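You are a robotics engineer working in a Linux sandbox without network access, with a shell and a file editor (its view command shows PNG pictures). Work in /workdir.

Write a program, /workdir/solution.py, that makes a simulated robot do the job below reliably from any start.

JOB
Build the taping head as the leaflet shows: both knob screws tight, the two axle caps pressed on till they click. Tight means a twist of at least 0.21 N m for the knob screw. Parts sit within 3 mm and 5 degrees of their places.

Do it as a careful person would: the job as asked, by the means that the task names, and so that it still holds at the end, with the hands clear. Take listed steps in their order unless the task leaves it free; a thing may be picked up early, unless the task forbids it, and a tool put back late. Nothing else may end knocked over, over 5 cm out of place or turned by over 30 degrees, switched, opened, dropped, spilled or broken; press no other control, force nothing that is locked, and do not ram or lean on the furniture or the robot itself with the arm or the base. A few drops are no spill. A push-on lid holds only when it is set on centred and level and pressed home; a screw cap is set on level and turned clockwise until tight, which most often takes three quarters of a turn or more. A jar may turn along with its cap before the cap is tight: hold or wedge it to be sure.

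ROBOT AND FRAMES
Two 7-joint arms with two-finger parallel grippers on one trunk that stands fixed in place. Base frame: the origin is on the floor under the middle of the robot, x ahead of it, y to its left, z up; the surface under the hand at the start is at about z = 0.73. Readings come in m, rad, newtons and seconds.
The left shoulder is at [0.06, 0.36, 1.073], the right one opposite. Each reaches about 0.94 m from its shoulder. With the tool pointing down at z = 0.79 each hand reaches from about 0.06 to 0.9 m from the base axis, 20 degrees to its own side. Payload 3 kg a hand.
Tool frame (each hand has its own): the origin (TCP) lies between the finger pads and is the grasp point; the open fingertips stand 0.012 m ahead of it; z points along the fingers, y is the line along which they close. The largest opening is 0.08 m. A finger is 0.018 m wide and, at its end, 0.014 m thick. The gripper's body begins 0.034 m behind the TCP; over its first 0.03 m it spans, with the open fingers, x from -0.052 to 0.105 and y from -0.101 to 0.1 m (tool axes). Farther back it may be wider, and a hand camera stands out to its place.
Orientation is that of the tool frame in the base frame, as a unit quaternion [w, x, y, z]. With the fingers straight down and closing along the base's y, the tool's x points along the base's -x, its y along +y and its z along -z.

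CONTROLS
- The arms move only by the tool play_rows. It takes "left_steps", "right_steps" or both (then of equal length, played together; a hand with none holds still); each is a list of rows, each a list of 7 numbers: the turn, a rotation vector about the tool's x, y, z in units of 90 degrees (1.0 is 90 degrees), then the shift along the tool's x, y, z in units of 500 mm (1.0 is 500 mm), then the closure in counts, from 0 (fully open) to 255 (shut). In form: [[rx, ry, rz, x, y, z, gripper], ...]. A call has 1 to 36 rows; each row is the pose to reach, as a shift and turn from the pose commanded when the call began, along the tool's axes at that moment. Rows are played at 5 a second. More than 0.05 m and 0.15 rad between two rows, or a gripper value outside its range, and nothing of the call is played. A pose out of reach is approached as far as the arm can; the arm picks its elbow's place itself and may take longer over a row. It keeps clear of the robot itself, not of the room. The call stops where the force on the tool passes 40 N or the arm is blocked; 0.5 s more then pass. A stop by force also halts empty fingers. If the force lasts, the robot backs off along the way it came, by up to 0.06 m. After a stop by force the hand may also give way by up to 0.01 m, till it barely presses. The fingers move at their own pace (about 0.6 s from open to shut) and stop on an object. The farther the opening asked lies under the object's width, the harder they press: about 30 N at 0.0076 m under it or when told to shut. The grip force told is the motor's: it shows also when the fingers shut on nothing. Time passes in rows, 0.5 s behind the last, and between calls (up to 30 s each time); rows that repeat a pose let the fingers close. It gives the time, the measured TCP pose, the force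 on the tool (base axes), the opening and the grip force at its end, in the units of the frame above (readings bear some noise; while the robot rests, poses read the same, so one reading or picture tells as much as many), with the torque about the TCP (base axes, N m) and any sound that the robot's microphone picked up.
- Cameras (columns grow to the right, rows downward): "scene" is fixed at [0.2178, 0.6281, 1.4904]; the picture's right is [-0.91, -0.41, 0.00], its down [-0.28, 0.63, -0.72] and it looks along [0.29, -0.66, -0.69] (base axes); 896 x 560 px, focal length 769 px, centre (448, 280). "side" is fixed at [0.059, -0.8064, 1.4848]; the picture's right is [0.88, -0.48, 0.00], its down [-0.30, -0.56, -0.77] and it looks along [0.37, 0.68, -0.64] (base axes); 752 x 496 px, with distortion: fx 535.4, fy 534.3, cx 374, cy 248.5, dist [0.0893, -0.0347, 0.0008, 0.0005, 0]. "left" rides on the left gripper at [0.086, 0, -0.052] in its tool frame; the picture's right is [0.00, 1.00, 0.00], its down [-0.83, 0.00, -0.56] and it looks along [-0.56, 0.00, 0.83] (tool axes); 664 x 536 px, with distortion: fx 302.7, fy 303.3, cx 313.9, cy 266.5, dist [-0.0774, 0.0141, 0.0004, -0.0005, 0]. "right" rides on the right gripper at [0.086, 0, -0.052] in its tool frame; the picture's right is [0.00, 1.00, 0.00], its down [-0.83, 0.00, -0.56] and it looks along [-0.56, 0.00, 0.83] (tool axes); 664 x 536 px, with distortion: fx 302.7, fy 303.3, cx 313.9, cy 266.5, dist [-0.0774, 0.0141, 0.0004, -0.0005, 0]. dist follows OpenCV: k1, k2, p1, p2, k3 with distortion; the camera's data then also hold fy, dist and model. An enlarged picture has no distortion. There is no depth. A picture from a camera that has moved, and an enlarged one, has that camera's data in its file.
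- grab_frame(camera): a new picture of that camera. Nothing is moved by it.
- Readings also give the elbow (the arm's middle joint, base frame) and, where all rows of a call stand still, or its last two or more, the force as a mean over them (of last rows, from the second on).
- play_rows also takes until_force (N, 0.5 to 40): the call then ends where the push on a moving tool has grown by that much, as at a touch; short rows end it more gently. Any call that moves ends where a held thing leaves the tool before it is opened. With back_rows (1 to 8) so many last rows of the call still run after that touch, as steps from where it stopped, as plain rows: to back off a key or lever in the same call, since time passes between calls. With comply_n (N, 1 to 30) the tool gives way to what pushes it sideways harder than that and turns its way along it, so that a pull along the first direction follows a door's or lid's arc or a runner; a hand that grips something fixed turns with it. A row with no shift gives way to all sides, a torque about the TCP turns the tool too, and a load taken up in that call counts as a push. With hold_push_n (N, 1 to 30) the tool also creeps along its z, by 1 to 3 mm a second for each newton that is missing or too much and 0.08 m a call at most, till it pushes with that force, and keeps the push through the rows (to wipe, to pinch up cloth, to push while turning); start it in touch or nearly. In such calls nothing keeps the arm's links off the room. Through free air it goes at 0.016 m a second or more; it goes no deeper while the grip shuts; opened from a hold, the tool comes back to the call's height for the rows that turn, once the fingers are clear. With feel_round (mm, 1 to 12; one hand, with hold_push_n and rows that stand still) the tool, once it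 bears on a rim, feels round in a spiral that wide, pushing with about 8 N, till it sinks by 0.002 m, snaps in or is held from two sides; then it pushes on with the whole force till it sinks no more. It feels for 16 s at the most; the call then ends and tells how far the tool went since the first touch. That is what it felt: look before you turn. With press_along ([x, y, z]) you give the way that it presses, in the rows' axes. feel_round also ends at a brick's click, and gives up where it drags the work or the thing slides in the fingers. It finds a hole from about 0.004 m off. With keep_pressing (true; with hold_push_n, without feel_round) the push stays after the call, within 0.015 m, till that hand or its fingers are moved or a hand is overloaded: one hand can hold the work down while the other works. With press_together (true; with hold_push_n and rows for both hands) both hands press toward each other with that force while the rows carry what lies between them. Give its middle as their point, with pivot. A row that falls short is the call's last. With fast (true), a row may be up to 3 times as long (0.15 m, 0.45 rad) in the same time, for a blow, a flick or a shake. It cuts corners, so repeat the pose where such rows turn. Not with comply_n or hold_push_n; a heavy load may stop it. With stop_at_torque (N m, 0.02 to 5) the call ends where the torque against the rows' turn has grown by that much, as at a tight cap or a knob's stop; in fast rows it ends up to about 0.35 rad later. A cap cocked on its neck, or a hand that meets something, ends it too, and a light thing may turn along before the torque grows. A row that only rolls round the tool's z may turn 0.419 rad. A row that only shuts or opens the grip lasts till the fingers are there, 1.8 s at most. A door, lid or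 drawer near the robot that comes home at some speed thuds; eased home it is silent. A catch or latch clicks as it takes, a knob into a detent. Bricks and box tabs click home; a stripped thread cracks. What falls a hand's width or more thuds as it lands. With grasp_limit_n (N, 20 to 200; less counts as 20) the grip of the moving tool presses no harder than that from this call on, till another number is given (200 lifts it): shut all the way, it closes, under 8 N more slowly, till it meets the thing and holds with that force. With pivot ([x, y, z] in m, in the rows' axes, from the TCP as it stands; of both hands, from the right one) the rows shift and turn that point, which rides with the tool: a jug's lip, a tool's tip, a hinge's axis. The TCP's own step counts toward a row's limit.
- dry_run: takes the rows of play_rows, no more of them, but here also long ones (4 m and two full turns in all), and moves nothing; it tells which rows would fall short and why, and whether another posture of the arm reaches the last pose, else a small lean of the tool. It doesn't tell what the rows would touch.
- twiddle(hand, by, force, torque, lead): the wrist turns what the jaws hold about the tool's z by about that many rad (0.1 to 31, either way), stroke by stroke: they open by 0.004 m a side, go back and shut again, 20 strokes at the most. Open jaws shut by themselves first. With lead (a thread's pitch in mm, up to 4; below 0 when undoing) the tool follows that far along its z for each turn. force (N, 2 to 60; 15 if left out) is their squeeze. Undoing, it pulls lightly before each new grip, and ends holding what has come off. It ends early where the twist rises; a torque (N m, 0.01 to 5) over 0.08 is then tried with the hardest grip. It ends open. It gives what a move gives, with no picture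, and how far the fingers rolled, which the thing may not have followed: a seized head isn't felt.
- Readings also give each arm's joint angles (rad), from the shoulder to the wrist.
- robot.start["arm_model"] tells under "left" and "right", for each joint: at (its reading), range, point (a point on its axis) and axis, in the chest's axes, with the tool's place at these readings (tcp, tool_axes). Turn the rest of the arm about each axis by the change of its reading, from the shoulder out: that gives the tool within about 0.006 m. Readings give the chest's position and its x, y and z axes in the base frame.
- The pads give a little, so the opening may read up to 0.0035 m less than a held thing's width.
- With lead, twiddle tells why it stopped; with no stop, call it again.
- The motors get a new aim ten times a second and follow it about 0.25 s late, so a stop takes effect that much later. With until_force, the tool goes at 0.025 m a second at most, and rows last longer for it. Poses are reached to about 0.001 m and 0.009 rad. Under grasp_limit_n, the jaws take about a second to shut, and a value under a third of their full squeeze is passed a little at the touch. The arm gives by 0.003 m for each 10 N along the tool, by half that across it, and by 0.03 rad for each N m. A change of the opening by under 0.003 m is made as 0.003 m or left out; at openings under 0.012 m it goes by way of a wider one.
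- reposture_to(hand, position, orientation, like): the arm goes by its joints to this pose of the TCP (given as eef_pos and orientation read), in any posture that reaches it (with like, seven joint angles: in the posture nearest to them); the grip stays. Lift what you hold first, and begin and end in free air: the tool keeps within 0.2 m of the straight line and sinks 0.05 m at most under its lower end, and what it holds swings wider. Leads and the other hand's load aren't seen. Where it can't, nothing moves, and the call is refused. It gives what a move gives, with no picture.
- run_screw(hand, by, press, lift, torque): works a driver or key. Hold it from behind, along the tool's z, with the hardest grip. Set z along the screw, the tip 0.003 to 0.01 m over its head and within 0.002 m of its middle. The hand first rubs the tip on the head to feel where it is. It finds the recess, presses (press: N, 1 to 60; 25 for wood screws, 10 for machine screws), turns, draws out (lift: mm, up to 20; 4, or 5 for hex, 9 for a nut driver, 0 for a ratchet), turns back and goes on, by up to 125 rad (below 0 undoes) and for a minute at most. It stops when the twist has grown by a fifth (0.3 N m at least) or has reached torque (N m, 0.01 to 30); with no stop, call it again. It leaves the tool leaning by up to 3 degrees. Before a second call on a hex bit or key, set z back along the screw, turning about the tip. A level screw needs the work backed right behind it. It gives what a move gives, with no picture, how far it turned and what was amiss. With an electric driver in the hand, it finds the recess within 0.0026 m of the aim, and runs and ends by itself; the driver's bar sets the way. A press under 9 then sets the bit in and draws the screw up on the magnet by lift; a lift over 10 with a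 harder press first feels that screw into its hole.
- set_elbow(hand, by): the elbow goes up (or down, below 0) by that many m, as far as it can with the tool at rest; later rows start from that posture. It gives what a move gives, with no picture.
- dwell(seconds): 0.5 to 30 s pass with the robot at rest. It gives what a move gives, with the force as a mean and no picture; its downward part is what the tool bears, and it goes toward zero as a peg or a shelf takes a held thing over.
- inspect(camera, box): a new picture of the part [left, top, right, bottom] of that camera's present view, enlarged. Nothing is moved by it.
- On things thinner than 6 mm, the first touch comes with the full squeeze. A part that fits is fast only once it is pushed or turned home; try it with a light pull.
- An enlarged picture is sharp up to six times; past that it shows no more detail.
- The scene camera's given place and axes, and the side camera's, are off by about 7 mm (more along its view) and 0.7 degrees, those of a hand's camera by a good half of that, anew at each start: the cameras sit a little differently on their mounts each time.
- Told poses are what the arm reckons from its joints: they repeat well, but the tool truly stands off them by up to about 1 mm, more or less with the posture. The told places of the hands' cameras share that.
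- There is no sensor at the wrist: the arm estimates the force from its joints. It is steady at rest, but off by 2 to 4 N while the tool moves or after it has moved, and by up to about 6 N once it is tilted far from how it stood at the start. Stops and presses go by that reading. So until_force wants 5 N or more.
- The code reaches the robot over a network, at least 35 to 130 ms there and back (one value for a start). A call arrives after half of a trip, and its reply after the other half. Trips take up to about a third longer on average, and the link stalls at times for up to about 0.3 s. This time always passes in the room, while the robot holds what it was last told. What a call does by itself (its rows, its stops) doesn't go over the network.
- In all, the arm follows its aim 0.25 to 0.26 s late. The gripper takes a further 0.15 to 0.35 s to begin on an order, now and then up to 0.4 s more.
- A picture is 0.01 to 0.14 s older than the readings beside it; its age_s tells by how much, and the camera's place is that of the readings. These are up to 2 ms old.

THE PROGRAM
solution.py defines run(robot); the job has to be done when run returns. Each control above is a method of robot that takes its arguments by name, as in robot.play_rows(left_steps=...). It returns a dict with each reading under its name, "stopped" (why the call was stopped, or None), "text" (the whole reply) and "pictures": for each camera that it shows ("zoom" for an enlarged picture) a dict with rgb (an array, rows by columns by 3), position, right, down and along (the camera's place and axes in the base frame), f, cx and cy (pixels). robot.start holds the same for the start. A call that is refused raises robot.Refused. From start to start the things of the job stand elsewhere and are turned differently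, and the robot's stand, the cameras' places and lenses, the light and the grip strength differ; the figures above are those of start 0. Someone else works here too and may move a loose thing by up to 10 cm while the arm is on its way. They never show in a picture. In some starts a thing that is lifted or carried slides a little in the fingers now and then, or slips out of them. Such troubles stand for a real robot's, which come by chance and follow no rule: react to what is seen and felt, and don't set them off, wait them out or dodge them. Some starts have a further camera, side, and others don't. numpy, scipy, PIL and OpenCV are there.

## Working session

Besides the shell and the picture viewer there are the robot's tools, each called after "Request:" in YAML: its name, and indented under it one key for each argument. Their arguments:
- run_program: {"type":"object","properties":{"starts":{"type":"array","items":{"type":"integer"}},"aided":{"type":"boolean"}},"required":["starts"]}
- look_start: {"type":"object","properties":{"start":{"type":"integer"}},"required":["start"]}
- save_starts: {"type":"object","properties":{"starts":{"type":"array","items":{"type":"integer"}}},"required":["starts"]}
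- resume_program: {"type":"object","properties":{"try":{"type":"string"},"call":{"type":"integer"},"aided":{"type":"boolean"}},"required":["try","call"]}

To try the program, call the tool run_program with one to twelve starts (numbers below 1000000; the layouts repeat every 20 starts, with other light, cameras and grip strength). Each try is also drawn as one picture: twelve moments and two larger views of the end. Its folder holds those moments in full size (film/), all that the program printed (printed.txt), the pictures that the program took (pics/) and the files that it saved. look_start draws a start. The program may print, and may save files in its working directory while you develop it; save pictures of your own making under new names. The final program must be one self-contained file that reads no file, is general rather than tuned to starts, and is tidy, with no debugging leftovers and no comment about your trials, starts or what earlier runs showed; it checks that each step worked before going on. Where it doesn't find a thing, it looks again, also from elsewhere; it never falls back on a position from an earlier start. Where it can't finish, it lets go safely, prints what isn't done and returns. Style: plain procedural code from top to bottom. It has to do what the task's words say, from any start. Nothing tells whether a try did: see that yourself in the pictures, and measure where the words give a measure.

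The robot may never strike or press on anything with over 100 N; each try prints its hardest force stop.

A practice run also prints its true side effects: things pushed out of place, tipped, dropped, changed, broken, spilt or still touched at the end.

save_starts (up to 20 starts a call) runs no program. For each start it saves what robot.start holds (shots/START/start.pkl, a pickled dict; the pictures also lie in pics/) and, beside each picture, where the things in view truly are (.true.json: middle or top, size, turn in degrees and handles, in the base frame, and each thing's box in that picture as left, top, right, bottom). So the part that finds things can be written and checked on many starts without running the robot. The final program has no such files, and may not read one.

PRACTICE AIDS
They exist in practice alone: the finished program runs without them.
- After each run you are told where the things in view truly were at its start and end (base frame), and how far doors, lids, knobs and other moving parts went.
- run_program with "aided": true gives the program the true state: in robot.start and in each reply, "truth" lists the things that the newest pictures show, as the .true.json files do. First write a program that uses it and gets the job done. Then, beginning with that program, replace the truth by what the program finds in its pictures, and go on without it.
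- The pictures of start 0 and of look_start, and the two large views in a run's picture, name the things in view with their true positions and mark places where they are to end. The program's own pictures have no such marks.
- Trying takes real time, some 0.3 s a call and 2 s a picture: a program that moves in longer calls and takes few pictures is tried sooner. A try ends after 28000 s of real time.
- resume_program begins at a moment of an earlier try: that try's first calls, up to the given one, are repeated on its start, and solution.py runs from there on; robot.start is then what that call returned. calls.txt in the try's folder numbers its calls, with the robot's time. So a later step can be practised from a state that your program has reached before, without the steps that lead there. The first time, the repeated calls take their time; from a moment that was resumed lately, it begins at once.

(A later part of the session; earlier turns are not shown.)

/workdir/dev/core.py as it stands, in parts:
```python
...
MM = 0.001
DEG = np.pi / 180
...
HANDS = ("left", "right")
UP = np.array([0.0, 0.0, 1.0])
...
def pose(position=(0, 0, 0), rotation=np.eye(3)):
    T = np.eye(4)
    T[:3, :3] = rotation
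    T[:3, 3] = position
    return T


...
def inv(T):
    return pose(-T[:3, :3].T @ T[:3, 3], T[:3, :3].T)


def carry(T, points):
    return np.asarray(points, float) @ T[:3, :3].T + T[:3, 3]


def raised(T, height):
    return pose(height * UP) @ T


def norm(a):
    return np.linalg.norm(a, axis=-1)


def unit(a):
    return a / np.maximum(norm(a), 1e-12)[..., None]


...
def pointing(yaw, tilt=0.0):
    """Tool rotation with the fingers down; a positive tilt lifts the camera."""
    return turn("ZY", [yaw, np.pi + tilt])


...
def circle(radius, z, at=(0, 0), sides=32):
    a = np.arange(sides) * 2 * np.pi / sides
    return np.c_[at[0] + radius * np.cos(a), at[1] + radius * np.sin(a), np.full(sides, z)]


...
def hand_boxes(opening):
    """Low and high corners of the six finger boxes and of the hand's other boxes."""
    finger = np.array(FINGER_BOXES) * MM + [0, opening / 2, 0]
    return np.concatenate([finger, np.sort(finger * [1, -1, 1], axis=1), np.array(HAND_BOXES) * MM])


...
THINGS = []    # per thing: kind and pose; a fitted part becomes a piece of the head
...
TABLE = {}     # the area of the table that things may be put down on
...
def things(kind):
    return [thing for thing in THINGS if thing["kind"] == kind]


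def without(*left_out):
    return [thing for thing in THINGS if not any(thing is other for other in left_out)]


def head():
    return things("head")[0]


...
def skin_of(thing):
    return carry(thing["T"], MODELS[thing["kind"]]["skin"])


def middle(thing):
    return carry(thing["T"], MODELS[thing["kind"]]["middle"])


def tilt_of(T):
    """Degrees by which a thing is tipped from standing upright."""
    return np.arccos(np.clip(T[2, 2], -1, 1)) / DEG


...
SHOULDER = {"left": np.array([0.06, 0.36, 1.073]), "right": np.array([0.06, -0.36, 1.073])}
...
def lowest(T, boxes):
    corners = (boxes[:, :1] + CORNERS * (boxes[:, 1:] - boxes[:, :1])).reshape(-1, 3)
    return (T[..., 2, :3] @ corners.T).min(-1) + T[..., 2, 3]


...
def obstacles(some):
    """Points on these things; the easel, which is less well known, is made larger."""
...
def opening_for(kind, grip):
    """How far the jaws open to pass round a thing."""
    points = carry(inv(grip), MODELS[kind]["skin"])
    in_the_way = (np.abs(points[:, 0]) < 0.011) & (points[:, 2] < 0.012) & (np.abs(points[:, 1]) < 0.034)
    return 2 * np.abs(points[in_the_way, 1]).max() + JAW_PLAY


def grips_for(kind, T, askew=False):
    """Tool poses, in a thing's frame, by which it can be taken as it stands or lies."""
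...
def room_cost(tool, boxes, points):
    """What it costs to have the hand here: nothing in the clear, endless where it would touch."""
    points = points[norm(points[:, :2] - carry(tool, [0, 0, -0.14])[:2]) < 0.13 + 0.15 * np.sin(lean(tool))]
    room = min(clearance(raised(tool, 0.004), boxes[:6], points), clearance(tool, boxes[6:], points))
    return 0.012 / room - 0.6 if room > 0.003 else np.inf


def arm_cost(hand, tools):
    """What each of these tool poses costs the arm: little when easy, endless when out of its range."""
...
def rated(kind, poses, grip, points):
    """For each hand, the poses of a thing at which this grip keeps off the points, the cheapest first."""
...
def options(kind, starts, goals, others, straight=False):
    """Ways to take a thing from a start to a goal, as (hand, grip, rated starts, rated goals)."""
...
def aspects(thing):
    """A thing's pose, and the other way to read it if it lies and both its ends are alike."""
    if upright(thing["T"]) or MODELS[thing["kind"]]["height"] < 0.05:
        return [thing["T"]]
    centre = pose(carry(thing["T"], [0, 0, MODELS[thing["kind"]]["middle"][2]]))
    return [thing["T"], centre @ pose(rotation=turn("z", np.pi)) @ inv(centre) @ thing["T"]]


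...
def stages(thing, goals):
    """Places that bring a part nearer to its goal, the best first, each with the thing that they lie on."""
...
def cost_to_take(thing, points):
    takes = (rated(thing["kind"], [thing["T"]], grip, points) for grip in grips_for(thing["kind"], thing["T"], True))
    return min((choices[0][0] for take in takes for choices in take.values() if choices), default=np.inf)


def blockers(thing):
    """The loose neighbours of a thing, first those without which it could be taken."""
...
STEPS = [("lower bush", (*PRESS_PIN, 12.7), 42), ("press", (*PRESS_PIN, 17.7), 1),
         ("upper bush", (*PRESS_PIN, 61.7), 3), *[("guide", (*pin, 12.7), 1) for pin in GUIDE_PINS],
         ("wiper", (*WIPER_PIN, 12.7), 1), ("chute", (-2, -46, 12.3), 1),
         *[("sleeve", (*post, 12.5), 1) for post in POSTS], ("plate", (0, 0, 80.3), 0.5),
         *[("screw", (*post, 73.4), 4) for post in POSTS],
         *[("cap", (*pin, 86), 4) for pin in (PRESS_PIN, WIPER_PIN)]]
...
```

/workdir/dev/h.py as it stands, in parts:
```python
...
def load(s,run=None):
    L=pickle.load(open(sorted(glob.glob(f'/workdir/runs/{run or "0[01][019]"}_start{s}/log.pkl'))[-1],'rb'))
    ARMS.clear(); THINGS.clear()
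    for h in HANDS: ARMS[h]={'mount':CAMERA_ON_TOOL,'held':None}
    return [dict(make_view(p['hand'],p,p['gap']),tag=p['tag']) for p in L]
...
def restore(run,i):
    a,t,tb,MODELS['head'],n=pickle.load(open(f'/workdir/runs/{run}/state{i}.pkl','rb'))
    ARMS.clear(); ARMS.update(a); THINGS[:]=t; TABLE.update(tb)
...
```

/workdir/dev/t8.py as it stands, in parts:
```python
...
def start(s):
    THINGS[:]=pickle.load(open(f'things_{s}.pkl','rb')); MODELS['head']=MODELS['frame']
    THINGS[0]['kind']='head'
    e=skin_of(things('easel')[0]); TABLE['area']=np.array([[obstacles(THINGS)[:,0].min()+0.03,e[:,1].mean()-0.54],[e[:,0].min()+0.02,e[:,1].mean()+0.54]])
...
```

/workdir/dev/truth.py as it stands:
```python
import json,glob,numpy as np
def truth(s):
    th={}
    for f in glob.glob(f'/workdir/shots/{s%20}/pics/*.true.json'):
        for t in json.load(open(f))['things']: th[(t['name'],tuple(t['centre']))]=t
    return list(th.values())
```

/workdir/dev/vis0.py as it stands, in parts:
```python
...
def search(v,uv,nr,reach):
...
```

```bash
cd /workdir && sed -n '630,660p' runs/025_start115/log.txt | cut -c1-520; ls runs/025_start115/film; tail -3 runs/025_start115/log.txt | cut -c1-400; sed -n '975,1000p' runs/025_start115/calls.txt | cut -c1-200
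```

```text
[974 1502s]   fit measure_thing head share 0.97 n289 d[ 0.1 -0.2 -0.1] r[0.1 0.  0.1]
[975 1502s]   fit seated screw share 0.99 n84 d[ 0.  -0.1 -0.1] r[-0.1  0.1  0. ]
[975 1502s]  < gap_over = -0.00013270644869844972 cpu0.3
[975 1502s] < finish = True cpu0.4
[975 1502s] ===== step 12 screw
[977 1502s] < next_move = (screw@[ 0.696 -0.363  0.74 ], right, [ 0.7051 -0.3539  0.7485]y45t45.0, ([ 0.4649 -0.3216  0.748 ]y-270t0.0, [ 0.4648 -0.2576  0.7479]y-270t0.0), block@[ 0.465 -0.29   0.745]) cpu0.0
[977 1502s] > take  right screw@[ 0.696 -0.363  0.74 ] [-0.0021 -0.      0.0326]y1t20.1
[980 1511s]  play_rows {} | stopped in row 27 (right hand): the force on the tool passed its limit at 40 N (the readings are from after the stop); the commanded pose is now the measured one | F [-2.0, 0.0, 1.7] M [0.1, -0.27, 0.01] gap 0.0388 z 0.9408
[980 1511s]  travel FAILED right [ 0.7051 -0.3539  0.8748]y45t45.0 at [ 0.7068 -0.3536  0.9404]y45t44.8
[980 1511s] < take = False cpu0.0
[982 1511s] < next_move = (screw@[ 0.696 -0.363  0.74 ], right, [ 0.7051 -0.3539  0.7485]y45t45.0, ([ 0.4649 -0.3216  0.748 ]y-270t0.0, [ 0.4648 -0.2576  0.7479]y-270t0.0), block@[ 0.465 -0.29   0.745]) cpu0.0
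[982 1511s] > take  right screw@[ 0.696 -0.363  0.74 ] [-0.0021 -0.      0.0326]y1t20.1
[985 1513s]  play_rows {} | stopped in row 4 (right hand): the force on the tool passed its limit at 61 N (the readings are from after the stop); the commanded pose is now the measured one | F [-2.8, -1.0, 2.5] M [-0.12, -0.24, -0.22] gap 0.0388 z 0.9329
[985 1513s]  travel FAILED right [ 0.7051 -0.3539  0.8748]y45t45.0 at [ 0.7128 -0.3524  0.9325]y45t36.6
[985 1513s] < take = False cpu0.0
[987 1513s] < next_move = (screw@[ 0.696 -0.363  0.74 ], right, [ 0.7051 -0.3539  0.7485]y45t45.0, ([ 0.4649 -0.3216  0.748 ]y-270t0.0, [ 0.4648 -0.2576  0.7479]y-270t0.0), block@[ 0.465 -0.29   0.745]) cpu0.0
[987 1513s] > take  right screw@[ 0.696 -0.363  0.74 ] [-0.0021 -0.      0.0326]y1t20.1
[990 1516s]  play_rows {} | stopped in row 4 (right hand): the force on the tool passed its limit at 47 N (the readings are from after the stop); the commanded pose is now the measured one | F [-1.7, 0.1, 1.0] M [-0.21, -0.36, 0.13] gap 0.0388 z 0.9283
[990 1516s]  travel FAILED right [ 0.7051 -0.3539  0.8748]y45t45.0 at [ 0.7125 -0.3505  0.9279]y45t38.4
[990 1516s] < take = False cpu0.0
[992 1516s] < next_move = (screw@[ 0.696 -0.363  0.74 ], right, [ 0.7051 -0.3539  0.7485]y45t45.0, ([ 0.4649 -0.3216  0.748 ]y-270t0.0, [ 0.4648 -0.2576  0.7479]y-270t0.0), block@[ 0.465 -0.29   0.745]) cpu0.0
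[992 1516s] > take  right screw@[ 0.696 -0.363  0.74 ] [-0.0021 -0.      0.0326]y1t20.1
[995 1519s]  play_rows {} | the right forearm leant on something, up to 54 N / hardest press of base, trunk or arm so far: 52 N / stopped in row 5 (right hand): the arm was blocked (forearm on something outside); the commanded pose is now the measured one | F [-2.5, 1.0, -0.6] M [-0.27, -0.21, 0.1] gap 0.0388 z 0.9086
[995 1519s]  travel FAILED right [ 0.7051 -0.3539  0.8748]y45t45.0 at [ 0.7088 -0.3533  0.9082]y45t43.6
[995 1519s] < take = False cpu0.0
[997 1519s] < next_move = (screw@[ 0.696 -0.363  0.74 ], right, [ 0.7051 -0.3539  0.7485]y45t45.0, ([ 0.4649 -0.3216  0.748 ]y-270t0.0, [ 0.4648 -0.2576  0.7479]y-270t0.0), block@[ 0.465 -0.29   0.745]) cpu0.0
[997 1519s] > take  right screw@[ 0.696 -0.363  0.74 ] [-0.0021 -0.      0.0326]y1t20.1
[1000 1521s]  play_rows {} | the right forearm leant on something, up to 42 N / hardest press of base, trunk or arm so far: 52 N / stopped in row 2 (right hand): the arm was blocked (forearm on something outside); the commanded pose is now the measured one | F [-2.6, 0.9, 0.3] M [-0.09, -0.29, 0.11] gap 0.0388 z 0.9073
[1000 1521s]  travel FAILED right [ 0.7051 -0.3539  0.8748]y45t45.0 at [ 0.7111 -0.3529  0.9069]y44t42.8
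[1000 1521s] < take = False cpu0.0
[1002 1521s] < next_move = (screw@[ 0.696 -0.363  0.74 ], right, [ 0.7051 -0.3539  0.7485]y45t45.0, ([ 0.4649 -0.3216  0.748 ]y-270t0.0, [ 0.4648 -0.2576  0.7479]y-270t0.0), block@[ 0.465 -0.29   0.745]) cpu0.0
00_0s.png
01_39s.png
02_99s.png
03_156s.png
04_245s.png
05_347s.png
06_544s.png
07_746s.png
08_919s.png
09_1075s.png
10_1328s.png
11_1538s.png
[1025 1533s]  travel FAILED right [ 0.7051 -0.3539  0.8748]y45t45.0 at [ 0.7148 -0.3524  0.9053]y44t42.0
[1025 1533s] < take = False cpu0.0
[1027 1538s] end
975 1502.6 s inspect
976 1502.9 s dry_run
977 1503.0 s dry_run
978 1504.4 s play_rows
979 1504.6 s dry_run
980 1510.6 s play_rows
981 1510.8 s dry_run
982 1511.0 s dry_run
983 1511.8 s play_rows
984 1512.0 s dry_run
985 1513.3 s play_rows
986 1513.5 s dry_run
987 1513.6 s dry_run
988 1514.5 s play_rows
989 1514.6 s dry_run
990 1516.0 s play_rows
991 1516.1 s dry_run
992 1516.3 s dry_run
993 1517.2 s play_rows
994 1517.3 s dry_run
995 1518.8 s play_rows
996 1519.1 s dry_run
997 1519.2 s dry_run
998 1520.1 s play_rows
999 1520.2 s dry_run
1000 1521.2 s play_rows
```

View /workdir/runs/025_start115/film.png

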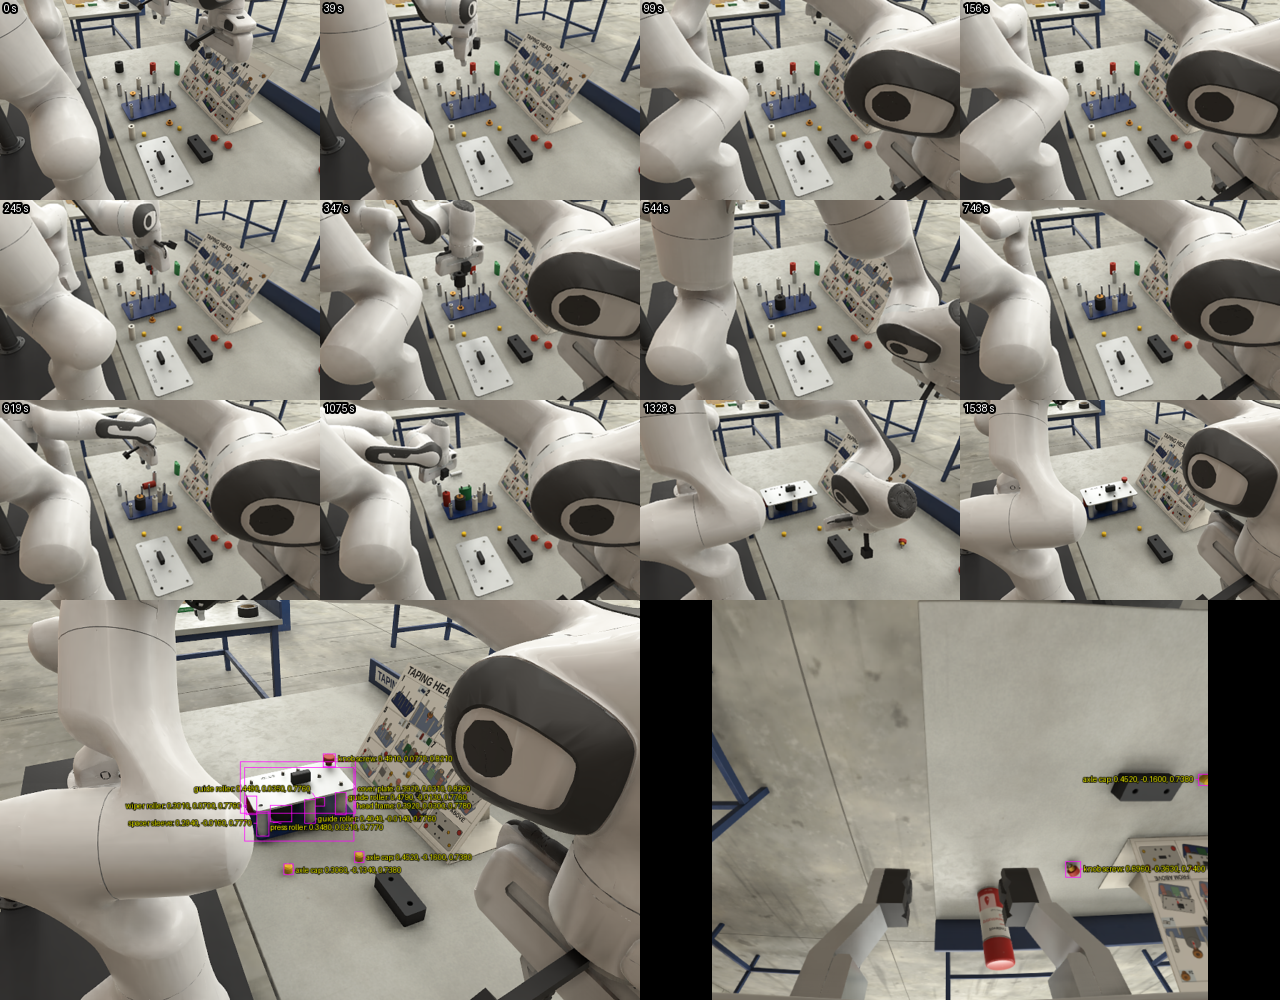

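```bash
cd /workdir && grep -lE "leant|blocked" runs/*/log.txt; grep -E "passed its limit" runs/0{18,19,20,21,22,23,24,25}*/log.txt | sed -E 's/the force on the tool passed its limit//; s/\(the readings.*measured one//; s/ +/ /g' | cut -c1-220
```

```text
runs/016_start44/log.txt
runs/017_start41/log.txt
runs/025_start115/log.txt
runs/018_start55/log.txt:[113 177s] play_rows {'hold_push_n': 12, 'feel_round': 3, 'press_along': [-0.0020516216791942408, 0.004662419462457445, 0.9999870262624622]} | the left tool went since the first touch: [-0.0028, 
runs/018_start58/log.txt:[470 738s] play_rows {'until_force': 10} | stops so far: 1, the hardest at 40 N / stopped in row 9 (right hand): at 40 N | F [-0.3, 3.1, -2.1] M [-0.17, 0.12, -0.09] gap 0.0262 z 0.8434
runs/018_start60/log.txt:[567 1032s] play_rows {'until_force': 28} | heard: snap / stops so far: 1, the hardest at 40 N / stopped in row 5 (right hand): at 40 N | F [-0.6, -0.5, 0.5] M [0.01, 0.13, 0.34] gap 0.0173 z 0.8
runs/020_start62/log.txt:[649 1323s] play_rows {'until_force': 28} | heard: snap / stopped in row 5 (right hand): at 40 N | F [0.1, -0.4, 1.5] M [0.13, 0.19, -0.14] gap 0.0168 z 0.8329
runs/020_start62/log.txt:[677 1353s] play_rows {'until_force': 28} | heard: snap / stopped in row 5 (right hand): at 40 N | F [0.2, 0.6, -0.8] M [0.05, 0.14, 0.05] gap 0.0168 z 0.8326
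runs/025_start115/log.txt:[980 1511s] play_rows {} | stopped in row 27 (right hand): at 40 N | F [-2.0, 0.0, 1.7] M [0.1, -0.27, 0.01] gap 0.0388 z 0.9408
runs/025_start115/log.txt:[985 1513s] play_rows {} | stopped in row 4 (right hand): at 61 N | F [-2.8, -1.0, 2.5] M [-0.12, -0.24, -0.22] gap 0.0388 z 0.9329
runs/025_start115/log.txt:[990 1516s] play_rows {} | stopped in row 4 (right hand): at 47 N | F [-1.7, 0.1, 1.0] M [-0.21, -0.36, 0.13] gap 0.0388 z 0.9283grep: runs/019*/log.txt: No such file or directory
grep: runs/021*/log.txt: No such file or directory
```

```bash
cd /workdir && cat dev/h.py; cat dev/ed.py; python - <<'E'
import pickle,glob
s=pickle.load(open(sorted(glob.glob('shots/*/start.pkl'))[0],'rb'))
import pprint; pprint.pprint(s['arm_model']['right'],width=200,compact=True)
E
```

```text
import sys,glob,pickle,time; sys.path.insert(0,'/workdir/dev')
import core; from core import *
from truth import truth
np.set_printoptions(precision=3,suppress=True,linewidth=170)
KIND={'head frame':'frame','spacer sleeve':'sleeve','guide roller':'guide','wiper roller':'wiper','press roller':'press','flanged bush':'lower bush','tape chute':'chute','cover plate':'plate','knob screw':'screw','axle cap':'cap'}
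def load(s,run=None):
    L=pickle.load(open(sorted(glob.glob(f'/workdir/runs/{run or "0[01][019]"}_start{s}/log.pkl'))[-1],'rb'))
    ARMS.clear(); THINGS.clear()
    for h in HANDS: ARMS[h]={'mount':CAMERA_ON_TOOL,'held':None}
    return [dict(make_view(p['hand'],p,p['gap']),tag=p['tag']) for p in L]
def overlay(view,things,scale=1):
    im=np.clip(view['image'][:,:,::-1],0,255).astype(np.uint8); im=cv2.resize(im,None,fx=scale,fy=scale,interpolation=cv2.INTER_CUBIC)
    for t in things:
        e=visible_edges(t['kind'],t['T'],view,[o for o in things if o is not t])
        for u,v in project(view,carry(t['T'],e[:,:3])): cv2.circle(im,(int(((u+.5)*scale-.5)*16),int(((v+.5)*scale-.5)*16)),12,(255,0,255),-1,cv2.LINE_AA,4)
    return im
def sheet(ims,cols,name='/workdir/dev/v.png',sc=1):
    ims=list(ims)
    while len(ims)%cols: ims.append(np.zeros_like(ims[0]))
    o=np.vstack([np.hstack(ims[i:i+cols]) for i in range(0,len(ims),cols)])
    cv2.imwrite(name,cv2.resize(o,None,fx=sc,fy=sc,interpolation=cv2.INTER_AREA))
import json,os
def restore(run,i):
    a,t,tb,MODELS['head'],n=pickle.load(open(f'/workdir/runs/{run}/state{i}.pkl','rb'))
    ARMS.clear(); ARMS.update(a); THINGS[:]=t; TABLE.update(tb)
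def pics(run,lo,hi,hand=None,gap=0.08):
    out=[]
    for f in sorted(glob.glob(f'/workdir/runs/{run}/pics/*.png'),key=lambda f:int(os.path.basename(f).split('_')[0])):
        n,c=os.path.basename(f)[:-4].split('_')[:2]
        if lo<=int(n)<=hi and (c in HANDS or (c=='zoom' and hand)):
            p=json.load(open(f[:-4]+'.json')); p['rgb']=cv2.imread(f)[:,:,::-1]
            out.append(dict(make_view(c if c in HANDS else hand,p,gap),n=int(n)))
    return out
def sub(f,a,b):
    p='/workdir/src/'+f if f[0].isdigit() else '/workdir/dev/'+f; s=open(p).read(); assert s.count(a)==1,(f,a[:60],s.count(a)); open(p,'w').write(s.replace(a,b))
def func(f,name,new):
    p='/workdir/src/'+f; s=open(p).read(); i=s.index(f'def {name}('); j=s.find('\n\n\n',i)
    j=len(s)-1 if j<0 else j
    open(p,'w').write(s[:i]+new.strip('\n')+s[j:] if new else s[:i-3]+s[j:])
{'at': [0.02426, -0.15568, 0.01553, 2.32234, 0.00297, 0.97424, 0.03822],
 'axis': [[0.0, 0.0, 1.0], [-0.0242, 0.9997, 0.0], [-0.1551, -0.0038, 0.9879], [-0.0396, 0.9992, -0.0024], [0.8271, 0.0314, -0.5612], [-0.0379, 0.9993, 0.0001], [0.0007, 0.0001, -1.0]],
 'point': [[0.06, -0.36, 0.0], [0.06, -0.36, 0.0], [0.011, -0.3612, 0.3122], [0.0924, -0.3579, 0.325], [0.4563, -0.3438, 0.1777], [0.4563, -0.3438, 0.1777], [0.5443, -0.3405, 0.0708]],
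 'range': [[-2.86234, 2.86234], [-1.72788, 1.72788], [-2.86234, 2.86234], [0.10472, 3.03687], [-2.86234, 2.86234], [-0.57596, 3.12414], [-3.64774, 2.07694]],
 'slides': [False, False, False, False, False, False, False],
 'tcp': [0.5444, -0.3405, -0.0292],
 'tool_axes': [[-1.0, 0.0003, -0.0007], [0.0003, 1.0, 0.0001], [0.0007, 0.0001, -1.0]]}
```

```bash
cd /workdir && grep -E -B3 -A1 "leant|blocked" runs/016_start44/log.txt runs/017_start41/log.txt | cut -c1-330 | head -24; grep -B6 -A6 "passed its limit" runs/018_start58/log.txt | cut -c1-200
```

```text
runs/016_start44/log.txt-[168 240s]   play_rows {'until_force': 10} |  | F [-1.7, 0.5, 1.7] M [-0.16, -0.19, 0.03] gap 0.0601 z 0.7807
runs/016_start44/log.txt-[169 242s]  < grasp = True cpu0.0
runs/016_start44/log.txt-[170 245s] < take = True cpu0.2
runs/016_start44/log.txt:[172 254s] play_rows {'until_force': 10} | the left wrist leant on something, up to 22 N | F [-3.6, 1.9, -0.5] M [-0.17, -0.31, 0.14] gap 0.0468 z 0.8155
runs/016_start44/log.txt:[173 256s] play_rows {'until_force': 10} | the left wrist leant on something, up to 6 N | F [-2.3, 1.8, 0.1] M [-0.21, -0.39, 0.15] gap 0.0468 z 0.811
runs/016_start44/log.txt-[173 256s] FORCED DROP press
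--
runs/017_start41/log.txt-[494 708s]   fit measure_thing block share 1.00 n100 d[0.1 0.1 1. ] r[-0.   0.  -0.1]
runs/017_start41/log.txt-[495 710s]  < line_up = [ 0.5162 -0.3098  0.7487]y-20t0.1 cpu0.2
runs/017_start41/log.txt-[495 710s]  residual [ 0.3  0.2 14.9]
runs/017_start41/log.txt:[496 712s]  play_rows {'until_force': 10} | the left forearm leant on something, up to 14 N | F [1.5, 0.7, -0.2] M [-0.1, 0.54, -0.41] gap 0.0264 z 0.7801
runs/017_start41/log.txt-[496 712s]  lowered True [-0.1 -0.9  2.5]
[464 732s]   fit grip screw share 1.00 n97 d[-0.3 -0.1 -0. ] r[-0. -0.  0.] TRUE d[-0.8  0.5 -0.1] tilt 0 vs 0.5
[465 732s]   fit measure_thing head share 0.86 n851 d[-0.1  0.9 -0.1] r[-0.   0.1 -0.1]
[467 734s]   fit grip screw share 1.00 n97 d[-0.2 -0.1  0.1] r[ 0. -0.  0.] TRUE d[-0.7  0.6 -0. ] tilt 1 vs 0.5
[468 734s]   fit measure_thing head share 0.89 n736 d[ 0.  -0.   0.1] r[-0.   0.1  0. ]
[469 736s]  < line_up = [ 0.4232 -0.0366  0.8074]y89t0.2 cpu0.9
[469 736s]  residual [ 0.5  0.6 21.6]
[470 738s]  play_rows {'until_force': 10} | stops so far: 1, the hardest at 40 N / stopped in row 9 (right hand): the force on the tool passed its limit at 40 N (the readings are from after the stop);
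[470 738s]  lowered True [-0.3 -0.5  2. ]
[470 738s] < put = [ 0.4232 -0.0366  0.8074]y89t0.2 cpu0.9
[471 802s]  twiddle {'hand': 'right', 'by': 31, 'torque': 0.34, 'lead': 1.25} | stops so far: 1, the hardest at 40 N / fingers rolled: 18.326 / strokes: 7 | F [-0.9, 2.8, -2.5] M [-0.27, -0.13, -0.02]
[472 862s]  twiddle {'hand': 'right', 'by': 31, 'torque': 0.34, 'lead': 1.25} | stops so far: 1, the hardest at 40 N / fingers rolled: 11.275 / strokes: 6 / stopped: the twist at the wrist rose to the
[473 876s]  twiddle {'hand': 'right', 'by': 2, 'torque': 0.34, 'lead': 1.25} | stops so far: 1, the hardest at 40 N / fingers rolled: 0.017 / strokes: 2 / stopped: the twist at the wrist rose to the t
[476 878s]   fit measure_thing head share 0.82 n782 d[-0.2 -0.6  0. ] r[ 0.1 -0.   0.2]
```

```bash
cd /workdir/dev && cat > t28.py <<'E'
from h import *
import re
def wrist(hand,tools):
    w=tools[:,:3,3]-0.207*tools[:,:3,2]-SHOULDER[hand]
    rad=w-(w*tools[:,:3,2]).sum(1)[:,None]*tools[:,:3,2]
    return w-0.088*unit(rad)
def room(hand,tools,rise):
    w=wrist(hand,tools); out=[]
    for t in (0,0.07,0.14,0.21):
        p=carry(inv(things('easel')[0]['T']),SHOULDER[hand]+w-t*unit(w)+rise*t*UP)
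        out.append(norm(np.maximum(np.abs(p)-[0.147,0.206,0.012],0)))
    return np.min(out,0)
restore('025_start115',12); print(things('easel')[0]['T'][:3,3], skin_of(things('easel')[0]).max(0),skin_of(things('easel')[0]).min(0))
for z in (0.94,0.905,0.748):
    T=pose([0.7068,-0.3536,z],pointing(45*DEG,45*DEG))[None]; print(z,SHOULDER['right']+wrist('right',T),room('right',T,0),room('right',T,0.3))
res=[]
for run in sorted(glob.glob('/workdir/runs/0[12]*/state0.pkl')):
    d=run.split('/')[-2]
    if d<'018': continue
    restore(d,0)
    for l in open(run.replace('state0.pkl','log.txt')):
        m=re.search(r'next_move = \((.*?)@.*?, (left|right), \[(.*?)\]y(-?\d+)t([0-9.]+)',l)
        if m:
            for sg in (1,-1):
                T=pose([float(x) for x in m[3].split()],pointing(float(m[4])*DEG,sg*float(m[5])*DEG))[None]
                res.append((round(room(m[2],T,0.3)[0],3),d,m[1],m[2],m[4],sg*float(m[5])))
res=sorted(set(res)); print(len(res)); print(*res[:25],sep='\n')
E
python t28.py
```

```text
[ 0.68  -0.044  0.864] [0.764 0.162 0.991] [ 0.606 -0.25   0.73 ]
0.94 [[ 0.735 -0.234  1.129]] [0.132] [0.132]
0.905 [[ 0.735 -0.237  1.095]] [0.098] [0.098]
0.748 [[ 0.737 -0.245  0.943]] [0.] [0.]
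1226
(np.float64(0.0), '025_start115', 'screw', 'right', '45', 45.0)
(np.float64(0.123), '020_start79', 'chute', 'left', '-51', 20.0)
(np.float64(0.146), '020_start63', 'cap', 'right', '-1', 20.0)
(np.float64(0.153), '025_start119', 'chute', 'left', '-51', 10.0)
(np.float64(0.154), '020_start66', 'cap', 'left', '-163', -20.0)
(np.float64(0.155), '022_start99', 'chute', 'left', '-51', 10.0)
(np.float64(0.156), '025_start115', 'upper bush', 'right', '32', 35.0)
(np.float64(0.157), '020_start61', 'guide', 'left', '-41', 10.0)
(np.float64(0.158), '022_start86', 'cap', 'right', '-185', -20.0)
(np.float64(0.158), '025_start121', 'guide', 'left', '-41', 10.0)
(np.float64(0.159), '018_start51', 'screw', 'right', '-12', 25.0)
(np.float64(0.161), '018_start56', 'sleeve', 'right', '-177', -45.0)
(np.float64(0.162), '025_start120', 'sleeve', 'right', '5', 35.0)
(np.float64(0.165), '020_start65', 'screw', 'right', '45', 25.0)
(np.float64(0.169), '020_start61', 'cap', 'right', '-187', -20.0)
(np.float64(0.17), '018_start57', 'cap', 'left', '-22', 20.0)
(np.float64(0.171), '018_start59', 'lower bush', 'left', '-9', 10.0)
(np.float64(0.173), '025_start119', 'lower bush', 'left', '-13', 10.0)
(np.float64(0.174), '020_start79', 'lower bush', 'left', '-8', 10.0)
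(np.float64(0.174), '022_start99', 'lower bush', 'left', '-14', 10.0)
(np.float64(0.177), '018_start55', 'screw', 'right', '65', 25.0)
(np.float64(0.177), '022_start85', 'screw', 'right', '15', 15.0)
(np.float64(0.181), '020_start62', 'screw', 'right', '29', 35.0)
(np.float64(0.184), '018_start51', 'cap', 'right', '3', 10.0)
(np.float64(0.185), '023_start104', 'press', 'left', '33', 40.0)
```

```bash
cd /workdir/dev && cat > t29.py <<'E'
from h import *
core.in_reach=lambda *a:True; core.make_room=lambda *a:None; core.is_parked=lambda *a:0
run,kind=sys.argv[1:3]
restore(run,99)
print('easel',skin_of(things('easel')[0]).min(0),skin_of(things('easel')[0]).max(0),TABLE)
im=np.full((700,700,3),255,np.uint8)
def px(p): return int(350-(p[1]+0.0)*550),int(650-(p[0]-0.1)*550)
for t in THINGS:
    for p in skin_of(t): cv2.circle(im,px(p),1,(0,0,255) if t['kind']==kind else (int(min(255,(p[2]-0.73)*1500)),100,0),-1)
cv2.imwrite(f'/workdir/dev/m_{run}.png',im[150:650])
for t in things(kind):
    print(kind,middle(t),'tilt',tilt_of(t['T']),'axis',t['T'][:3,2],'x',t['T'][:3,0],'cost',cost_to_take(t,obstacles(without(t))), 'alone',cost_to_take(t,obstacles(things('easel')+things('head'))))
    print(' blockers',[(b['kind'],middle(b),cost_to_take(t,obstacles(without(t,b))),cost_to_take(b,obstacles(without(b)))) for b in blockers(t)])
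E
python t29.py 025_start114 chute; python t29.py 025_start116 guide; python t29.py 025_start118 cap; tail -12 ../runs/025_start118/log.txt | cut -c1-220; python - <<'E'
import cv2,numpy as np
cv2.imwrite('/workdir/dev/v.png',np.hstack([cv2.imread(f'/workdir/dev/m_025_start{s}.png') for s in (114,116,118)]))
E
```

```text
easel [ 0.708 -0.258  0.731] [0.937 0.176 0.991] {'area': array([[ 0.405, -0.58 ],
       [ 0.728,  0.5  ]])}
chute [0.575 0.103 0.741] tilt 90.2236279143461 axis [ 0.81   0.586 -0.004] x [ 0.583 -0.805  0.108] cost 0.13252013990626094 alone 0.04453732032226811
 blockers []
easel [ 0.686 -0.273  0.73 ] [0.878 0.151 0.99 ] {'area': array([[ 0.355, -0.599],
       [ 0.706,  0.481]])}
guide [ 0.673 -0.029  0.742] tilt 89.88014560366615 axis [-0.516  0.857  0.002] x [ 0.001  0.003 -1.   ] cost inf alone inf
 blockers []
easel [ 0.688 -0.068  0.732] [0.89  0.358 0.993] {'area': array([[ 0.36 , -0.394],
       [ 0.708,  0.686]])}
cap [ 0.363 -0.29   0.74 ] tilt 99.01276712365888 axis [-0.507 -0.848 -0.157] x [ 0.08   0.135 -0.988] cost 0.3229222903469525 alone 0.3229222903469525
 blockers []
[773 1353s]   fit grip cap share 0.98 n58 d[-0.3 -0.1 -0.4] r[ 0.  0. -0.] TRUE d[ 1.3  0.4 -0.6] tilt 105 vs 105.2
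[775 1355s]   fit grip cap share 0.98 n58 d[-0.3 -0.2 -0.4] r[ 0.  0. -0.] TRUE d[ 1.2  1.2 -0.9] tilt 105 vs 104.8
[776 1357s]  < line_up = [ 0.3641 -0.287   0.742 ]y-120t75.0 cpu0.1
[776 1357s]  residual [ 0.3  0.1 10.1]
[777 1358s]  play_rows {'until_force': 10} |  | F [-0.1, -0.1, 1.0] M [-0.1, 0.01, -0.09] gap 0.0172 z 0.7463
[777 1358s]  lowered True [ 0.2  0.2 -0.3]
[777 1358s] < put = [ 0.3641 -0.287   0.742 ]y-120t75.0 cpu0.1
[777 1358s] > leave  right [ 0.3641 -0.287   0.742 ]y-120t75.0
[780 1363s]  fit measure_thing cap share 0.74 n78 d[2.6 3.  0. ] r[ 4.2 -2.4  0.1]
[780 1363s]    MULTI 0.82 d[ 3.2  3.8 -0.8]
[780 1363s] < leave = None cpu0.1
[782 1369s] end
```

View /workdir/dev/v.png

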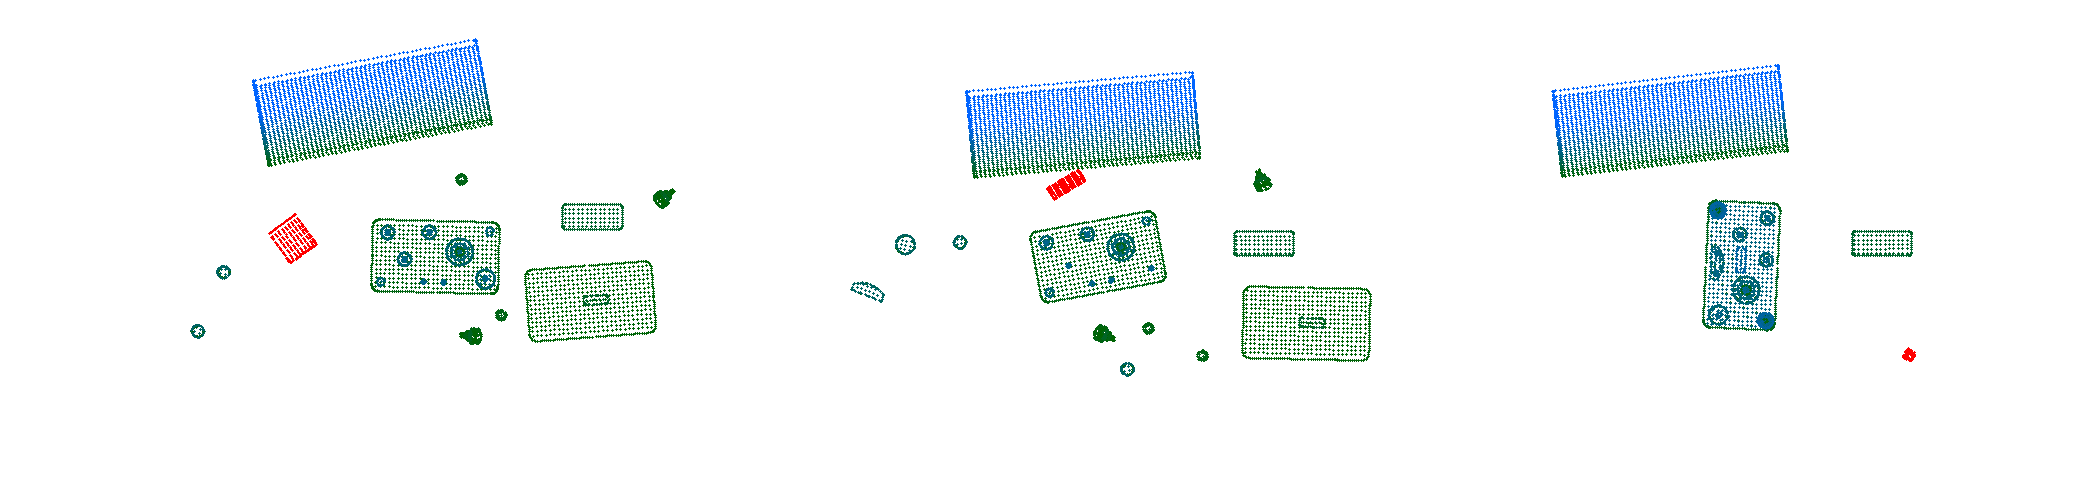

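```bash
cd /workdir/dev && tail -8 ../runs/025_start114/log.txt | cut -c1-250; cat > t30.py <<'E'
from h import *
core.in_reach=lambda *a:True; core.make_room=lambda *a:None; core.is_parked=lambda *a:0; core.tip_frame=lambda *a:False
run,kind,step=sys.argv[1:4]
restore(run,99)
k,place,stop=STEPS[int(step)]
goals=[head()['T']@raised(pose(np.array(place)*MM),stop*MM)]
for t in things(kind):
    print('direct',len(options(kind,[t['T']],goals,without(t))))
    for places,host in stages(t,goals):
        print(len(places),tilt_of(places[0]) if places else None,[len(options(kind,[T],places,without(t))) for T in aspects(t)] if places else None)
    for g in grips_for(kind,t['T']): print(g[:3,3],g[:3,2],g[:3,1],opening_for(kind,g))
E
python t30.py 025_start114 chute 7;  python t30.py 025_start118 cap 14 | head -14
```

```text
[362 533s] FORCED DROP chute
[365 537s] > look_for  (chute@[0.576 0.053 0.824])
[374 550s]  find chute ['[0.574 0.104 0.74 ] 0.85/1.72 t90', '[0.575 0.104 0.74 ] 0.95/1.61 t90', '[0.574 0.104 0.741] 0.60/1.46 t90', '[0.574 0.104 0.748] 0.79/1.46 t90']
[374 550s]     truly [([0.574, 0.105, 0.74], 90)]
[377 558s]   fit measure_thing chute share 1.00 n112 d[ 0.5 -0.8  0.2] r[-5.1 -3.5 -0.1]
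[377 558s]  < confirmed = (chute@[0.575 0.103 0.741]) cpu0.0
[377 558s] < look_for = None cpu2.9
[379 563s] end
direct 0
82 0.0 [0, 0]
0 None None
[ 0.    -0.006  0.047] [-0.     0.704  0.71 ] [-1. -0.  0.] 0.07078379868863377
[ 0.    -0.006  0.048] [-0.     0.817  0.577] [-1. -0.  0.] 0.07066968798404609
[ 0.    -0.006  0.048] [-0.     0.905  0.426] [-1. -0.  0.] 0.0704895978566295
[ 0.    -0.005  0.049] [-0.     0.965  0.263] [-1. -0.  0.] 0.07024900025377495
[ 0.    -0.004  0.051] [-0.     1.     0.004] [-1. -0.  0.] 0.0700000000000001
[ 0.    -0.005  0.053] [-0.     0.967 -0.255] [-1. -0.  0.] 0.07024907142796659
[ 0.    -0.006  0.054] [-0.     0.908 -0.419] [-1. -0.  0.] 0.07048965388618215
[ 0.    -0.006  0.054] [-0.     0.821 -0.57 ] [-1. -0.  0.] 0.0706697271665308
[ 0.    -0.006  0.055] [-0.     0.71  -0.704] [-1. -0.  0.] 0.07078381983351027
[ 0.    -0.005  0.055] [-0.     0.71  -0.704] [ 1.  0. -0.] 0.07043141427605676
[ 0.    -0.005  0.054] [-0.     0.821 -0.57 ] [ 1.  0. -0.] 0.07031732160907726
[ 0.    -0.005  0.054] [-0.     0.908 -0.419] [ 1.  0. -0.] 0.07013724832872863
[ 0.    -0.004  0.053] [-0.     0.967 -0.255] [ 1.  0. -0.] 0.07
[ 0.    -0.004  0.051] [-0.     1.     0.004] [ 1.  0. -0.] 0.0700000000000001
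[-0.    -0.004  0.049] [-0.     0.965  0.263] [ 1.  0. -0.] 0.07000000000000021
[ 0.    -0.005  0.048] [-0.     0.905  0.426] [ 1.  0. -0.] 0.07013719229917596
[ 0.    -0.005  0.048] [-0.     0.817  0.577] [ 1.  0. -0.] 0.07031728242659258
[ 0.    -0.005  0.047] [-0.     0.704  0.71 ] [ 1.  0. -0.] 0.07043139313118024
direct 0
9 0.0 [0]
0 None None
108 24.99999999999999 [0]
0 None None
[-0.007 -0.     0.003] [0.588 0.001 0.809] [-0.001  1.     0.   ] 0.029825150585209063
[-0.007 -0.     0.003] [0.719 0.001 0.695] [-0.001  1.     0.   ] 0.02982515058520906
[-0.007 -0.     0.004] [0.829 0.001 0.559] [-0.001  1.     0.   ] 0.029825150585208973
[-0.006 -0.     0.005] [0.913 0.001 0.407] [-0.001  1.     0.   ] 0.029825150585209025
[-0.006 -0.     0.007] [0.988 0.001 0.157] [-0.001  1.     0.   ] 0.02982515058520903
[-0.006 -0.     0.009] [ 0.995  0.001 -0.104] [-0.001  1.     0.   ] 0.029825150585208904
[-0.007 -0.     0.009] [ 0.961  0.001 -0.275] [-0.001  1.     0.   ] 0.02982515058520896
[-0.008 -0.     0.01 ] [ 0.899  0.001 -0.438] [-0.001  1.     0.   ] 0.029825150585208928
[-0.008 -0.     0.011] [ 0.809  0.001 -0.588] [-0.001  1.     0.   ] 0.029825150585208963
```

```bash
cd /workdir/dev && cat > t31.py <<'E'
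from h import *
core.in_reach=lambda *a:True; core.make_room=lambda *a:None; core.is_parked=lambda *a:0; core.tip_frame=lambda *a:False
run,kind,step=sys.argv[1:4]
restore(run,99)
k,place,stop=STEPS[int(step)]
goals=[head()['T']@raised(pose(np.array(place)*MM),stop*MM)]
for t in things(kind):
    pts=obstacles(without(t))
    places=next(stages(t,goals))[0]
    for T in aspects(t):
      for g in grips_for(kind,T):
        if g[2,2]>-0.3: continue
        a=rated(kind,[T],g,pts); b=rated(kind,places,g,pts); tool=T@g; bx=hand_boxes(opening_for(kind,g))
        print(g[:3,2],g[:3,1],{h:len(v) for h,v in a.items()},{h:len(v) for h,v in b.items()},'low',lowest(tool,bx[:6]).round(4),lowest(tool,bx[6:]).round(4),[arm_cost(h,tool[None]) for h in HANDS],room_cost(tool,bx,pts))
E
python t31.py 025_start114 chute 7;  python t31.py 025_start118 cap 14 | head -14
```

```text
[-0.     0.908 -0.419] [-1. -0.  0.] {'left': 0, 'right': 0} {'left': 0, 'right': 0} low 0.7282 0.759 [array([1.054]), array([inf])] 0.045749494639804045
[-0.     0.821 -0.57 ] [-1. -0.  0.] {'left': 0, 'right': 0} {'left': 0, 'right': 0} low 0.7282 0.7506 [array([1.716]), array([inf])] 0.0
[-0.     0.71  -0.704] [-1. -0.  0.] {'left': 0, 'right': 0} {'left': 59, 'right': 37} low 0.7282 0.7387 [array([2.6]), array([inf])] inf
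[-0.     0.71  -0.704] [ 1.  0. -0.] {'left': 0, 'right': 0} {'left': 62, 'right': 41} low 0.7266 0.7021 [array([2.414]), array([inf])] inf
[-0.     0.821 -0.57 ] [ 1.  0. -0.] {'left': 0, 'right': 0} {'left': 55, 'right': 36} low 0.7266 0.7219 [array([1.529]), array([inf])] 2.690178789373351
[-0.     0.908 -0.419] [ 1.  0. -0.] {'left': 0, 'right': 0} {'left': 49, 'right': 31} low 0.7266 0.7418 [array([0.865]), array([inf])] 0.9577782606318396
[-0.     0.908 -0.419] [-1. -0.  0.] {'left': 0, 'right': 0} {'left': 0, 'right': 0} low 0.7282 0.759 [array([0.858]), array([1.794])] 0.0
[-0.     0.821 -0.57 ] [-1. -0.  0.] {'left': 0, 'right': 0} {'left': 0, 'right': 0} low 0.7282 0.7506 [array([1.522]), array([2.457])] 0.0
[-0.     0.71  -0.704] [-1. -0.  0.] {'left': 0, 'right': 0} {'left': 59, 'right': 37} low 0.7282 0.7387 [array([2.407]), array([3.342])] 0.22196504105378678
[-0.     0.71  -0.704] [ 1.  0. -0.] {'left': 0, 'right': 0} {'left': 62, 'right': 41} low 0.7266 0.7021 [array([2.684]), array([2.373])] 0.24582906242126612
[-0.     0.821 -0.57 ] [ 1.  0. -0.] {'left': 0, 'right': 0} {'left': 55, 'right': 36} low 0.7266 0.7219 [array([1.797]), array([1.488])] 0.0
[-0.     0.908 -0.419] [ 1.  0. -0.] {'left': 0, 'right': 0} {'left': 49, 'right': 31} low 0.7266 0.7418 [array([1.131]), array([0.824])] 0.0
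[ 0.899  0.001 -0.438] [-0.001  1.     0.   ] {'left': 0, 'right': 0} {'left': 0, 'right': 0} low 0.7323 0.7513 [array([inf]), array([inf])] 0.0
[ 0.809  0.001 -0.588] [-0.001  1.     0.   ] {'left': 0, 'right': 0} {'left': 0, 'right': 0} low 0.7323 0.7394 [array([inf]), array([inf])] 0.0
[ 0.809  0.001 -0.588] [ 0.001 -1.    -0.   ] {'left': 0, 'right': 0} {'left': 0, 'right': 0} low 0.7323 0.704 [array([inf]), array([4.48])] 0.0
[ 0.899  0.001 -0.438] [ 0.001 -1.    -0.   ] {'left': 0, 'right': 0} {'left': 0, 'right': 0} low 0.7323 0.7238 [array([inf]), array([3.563])] 0.0
```

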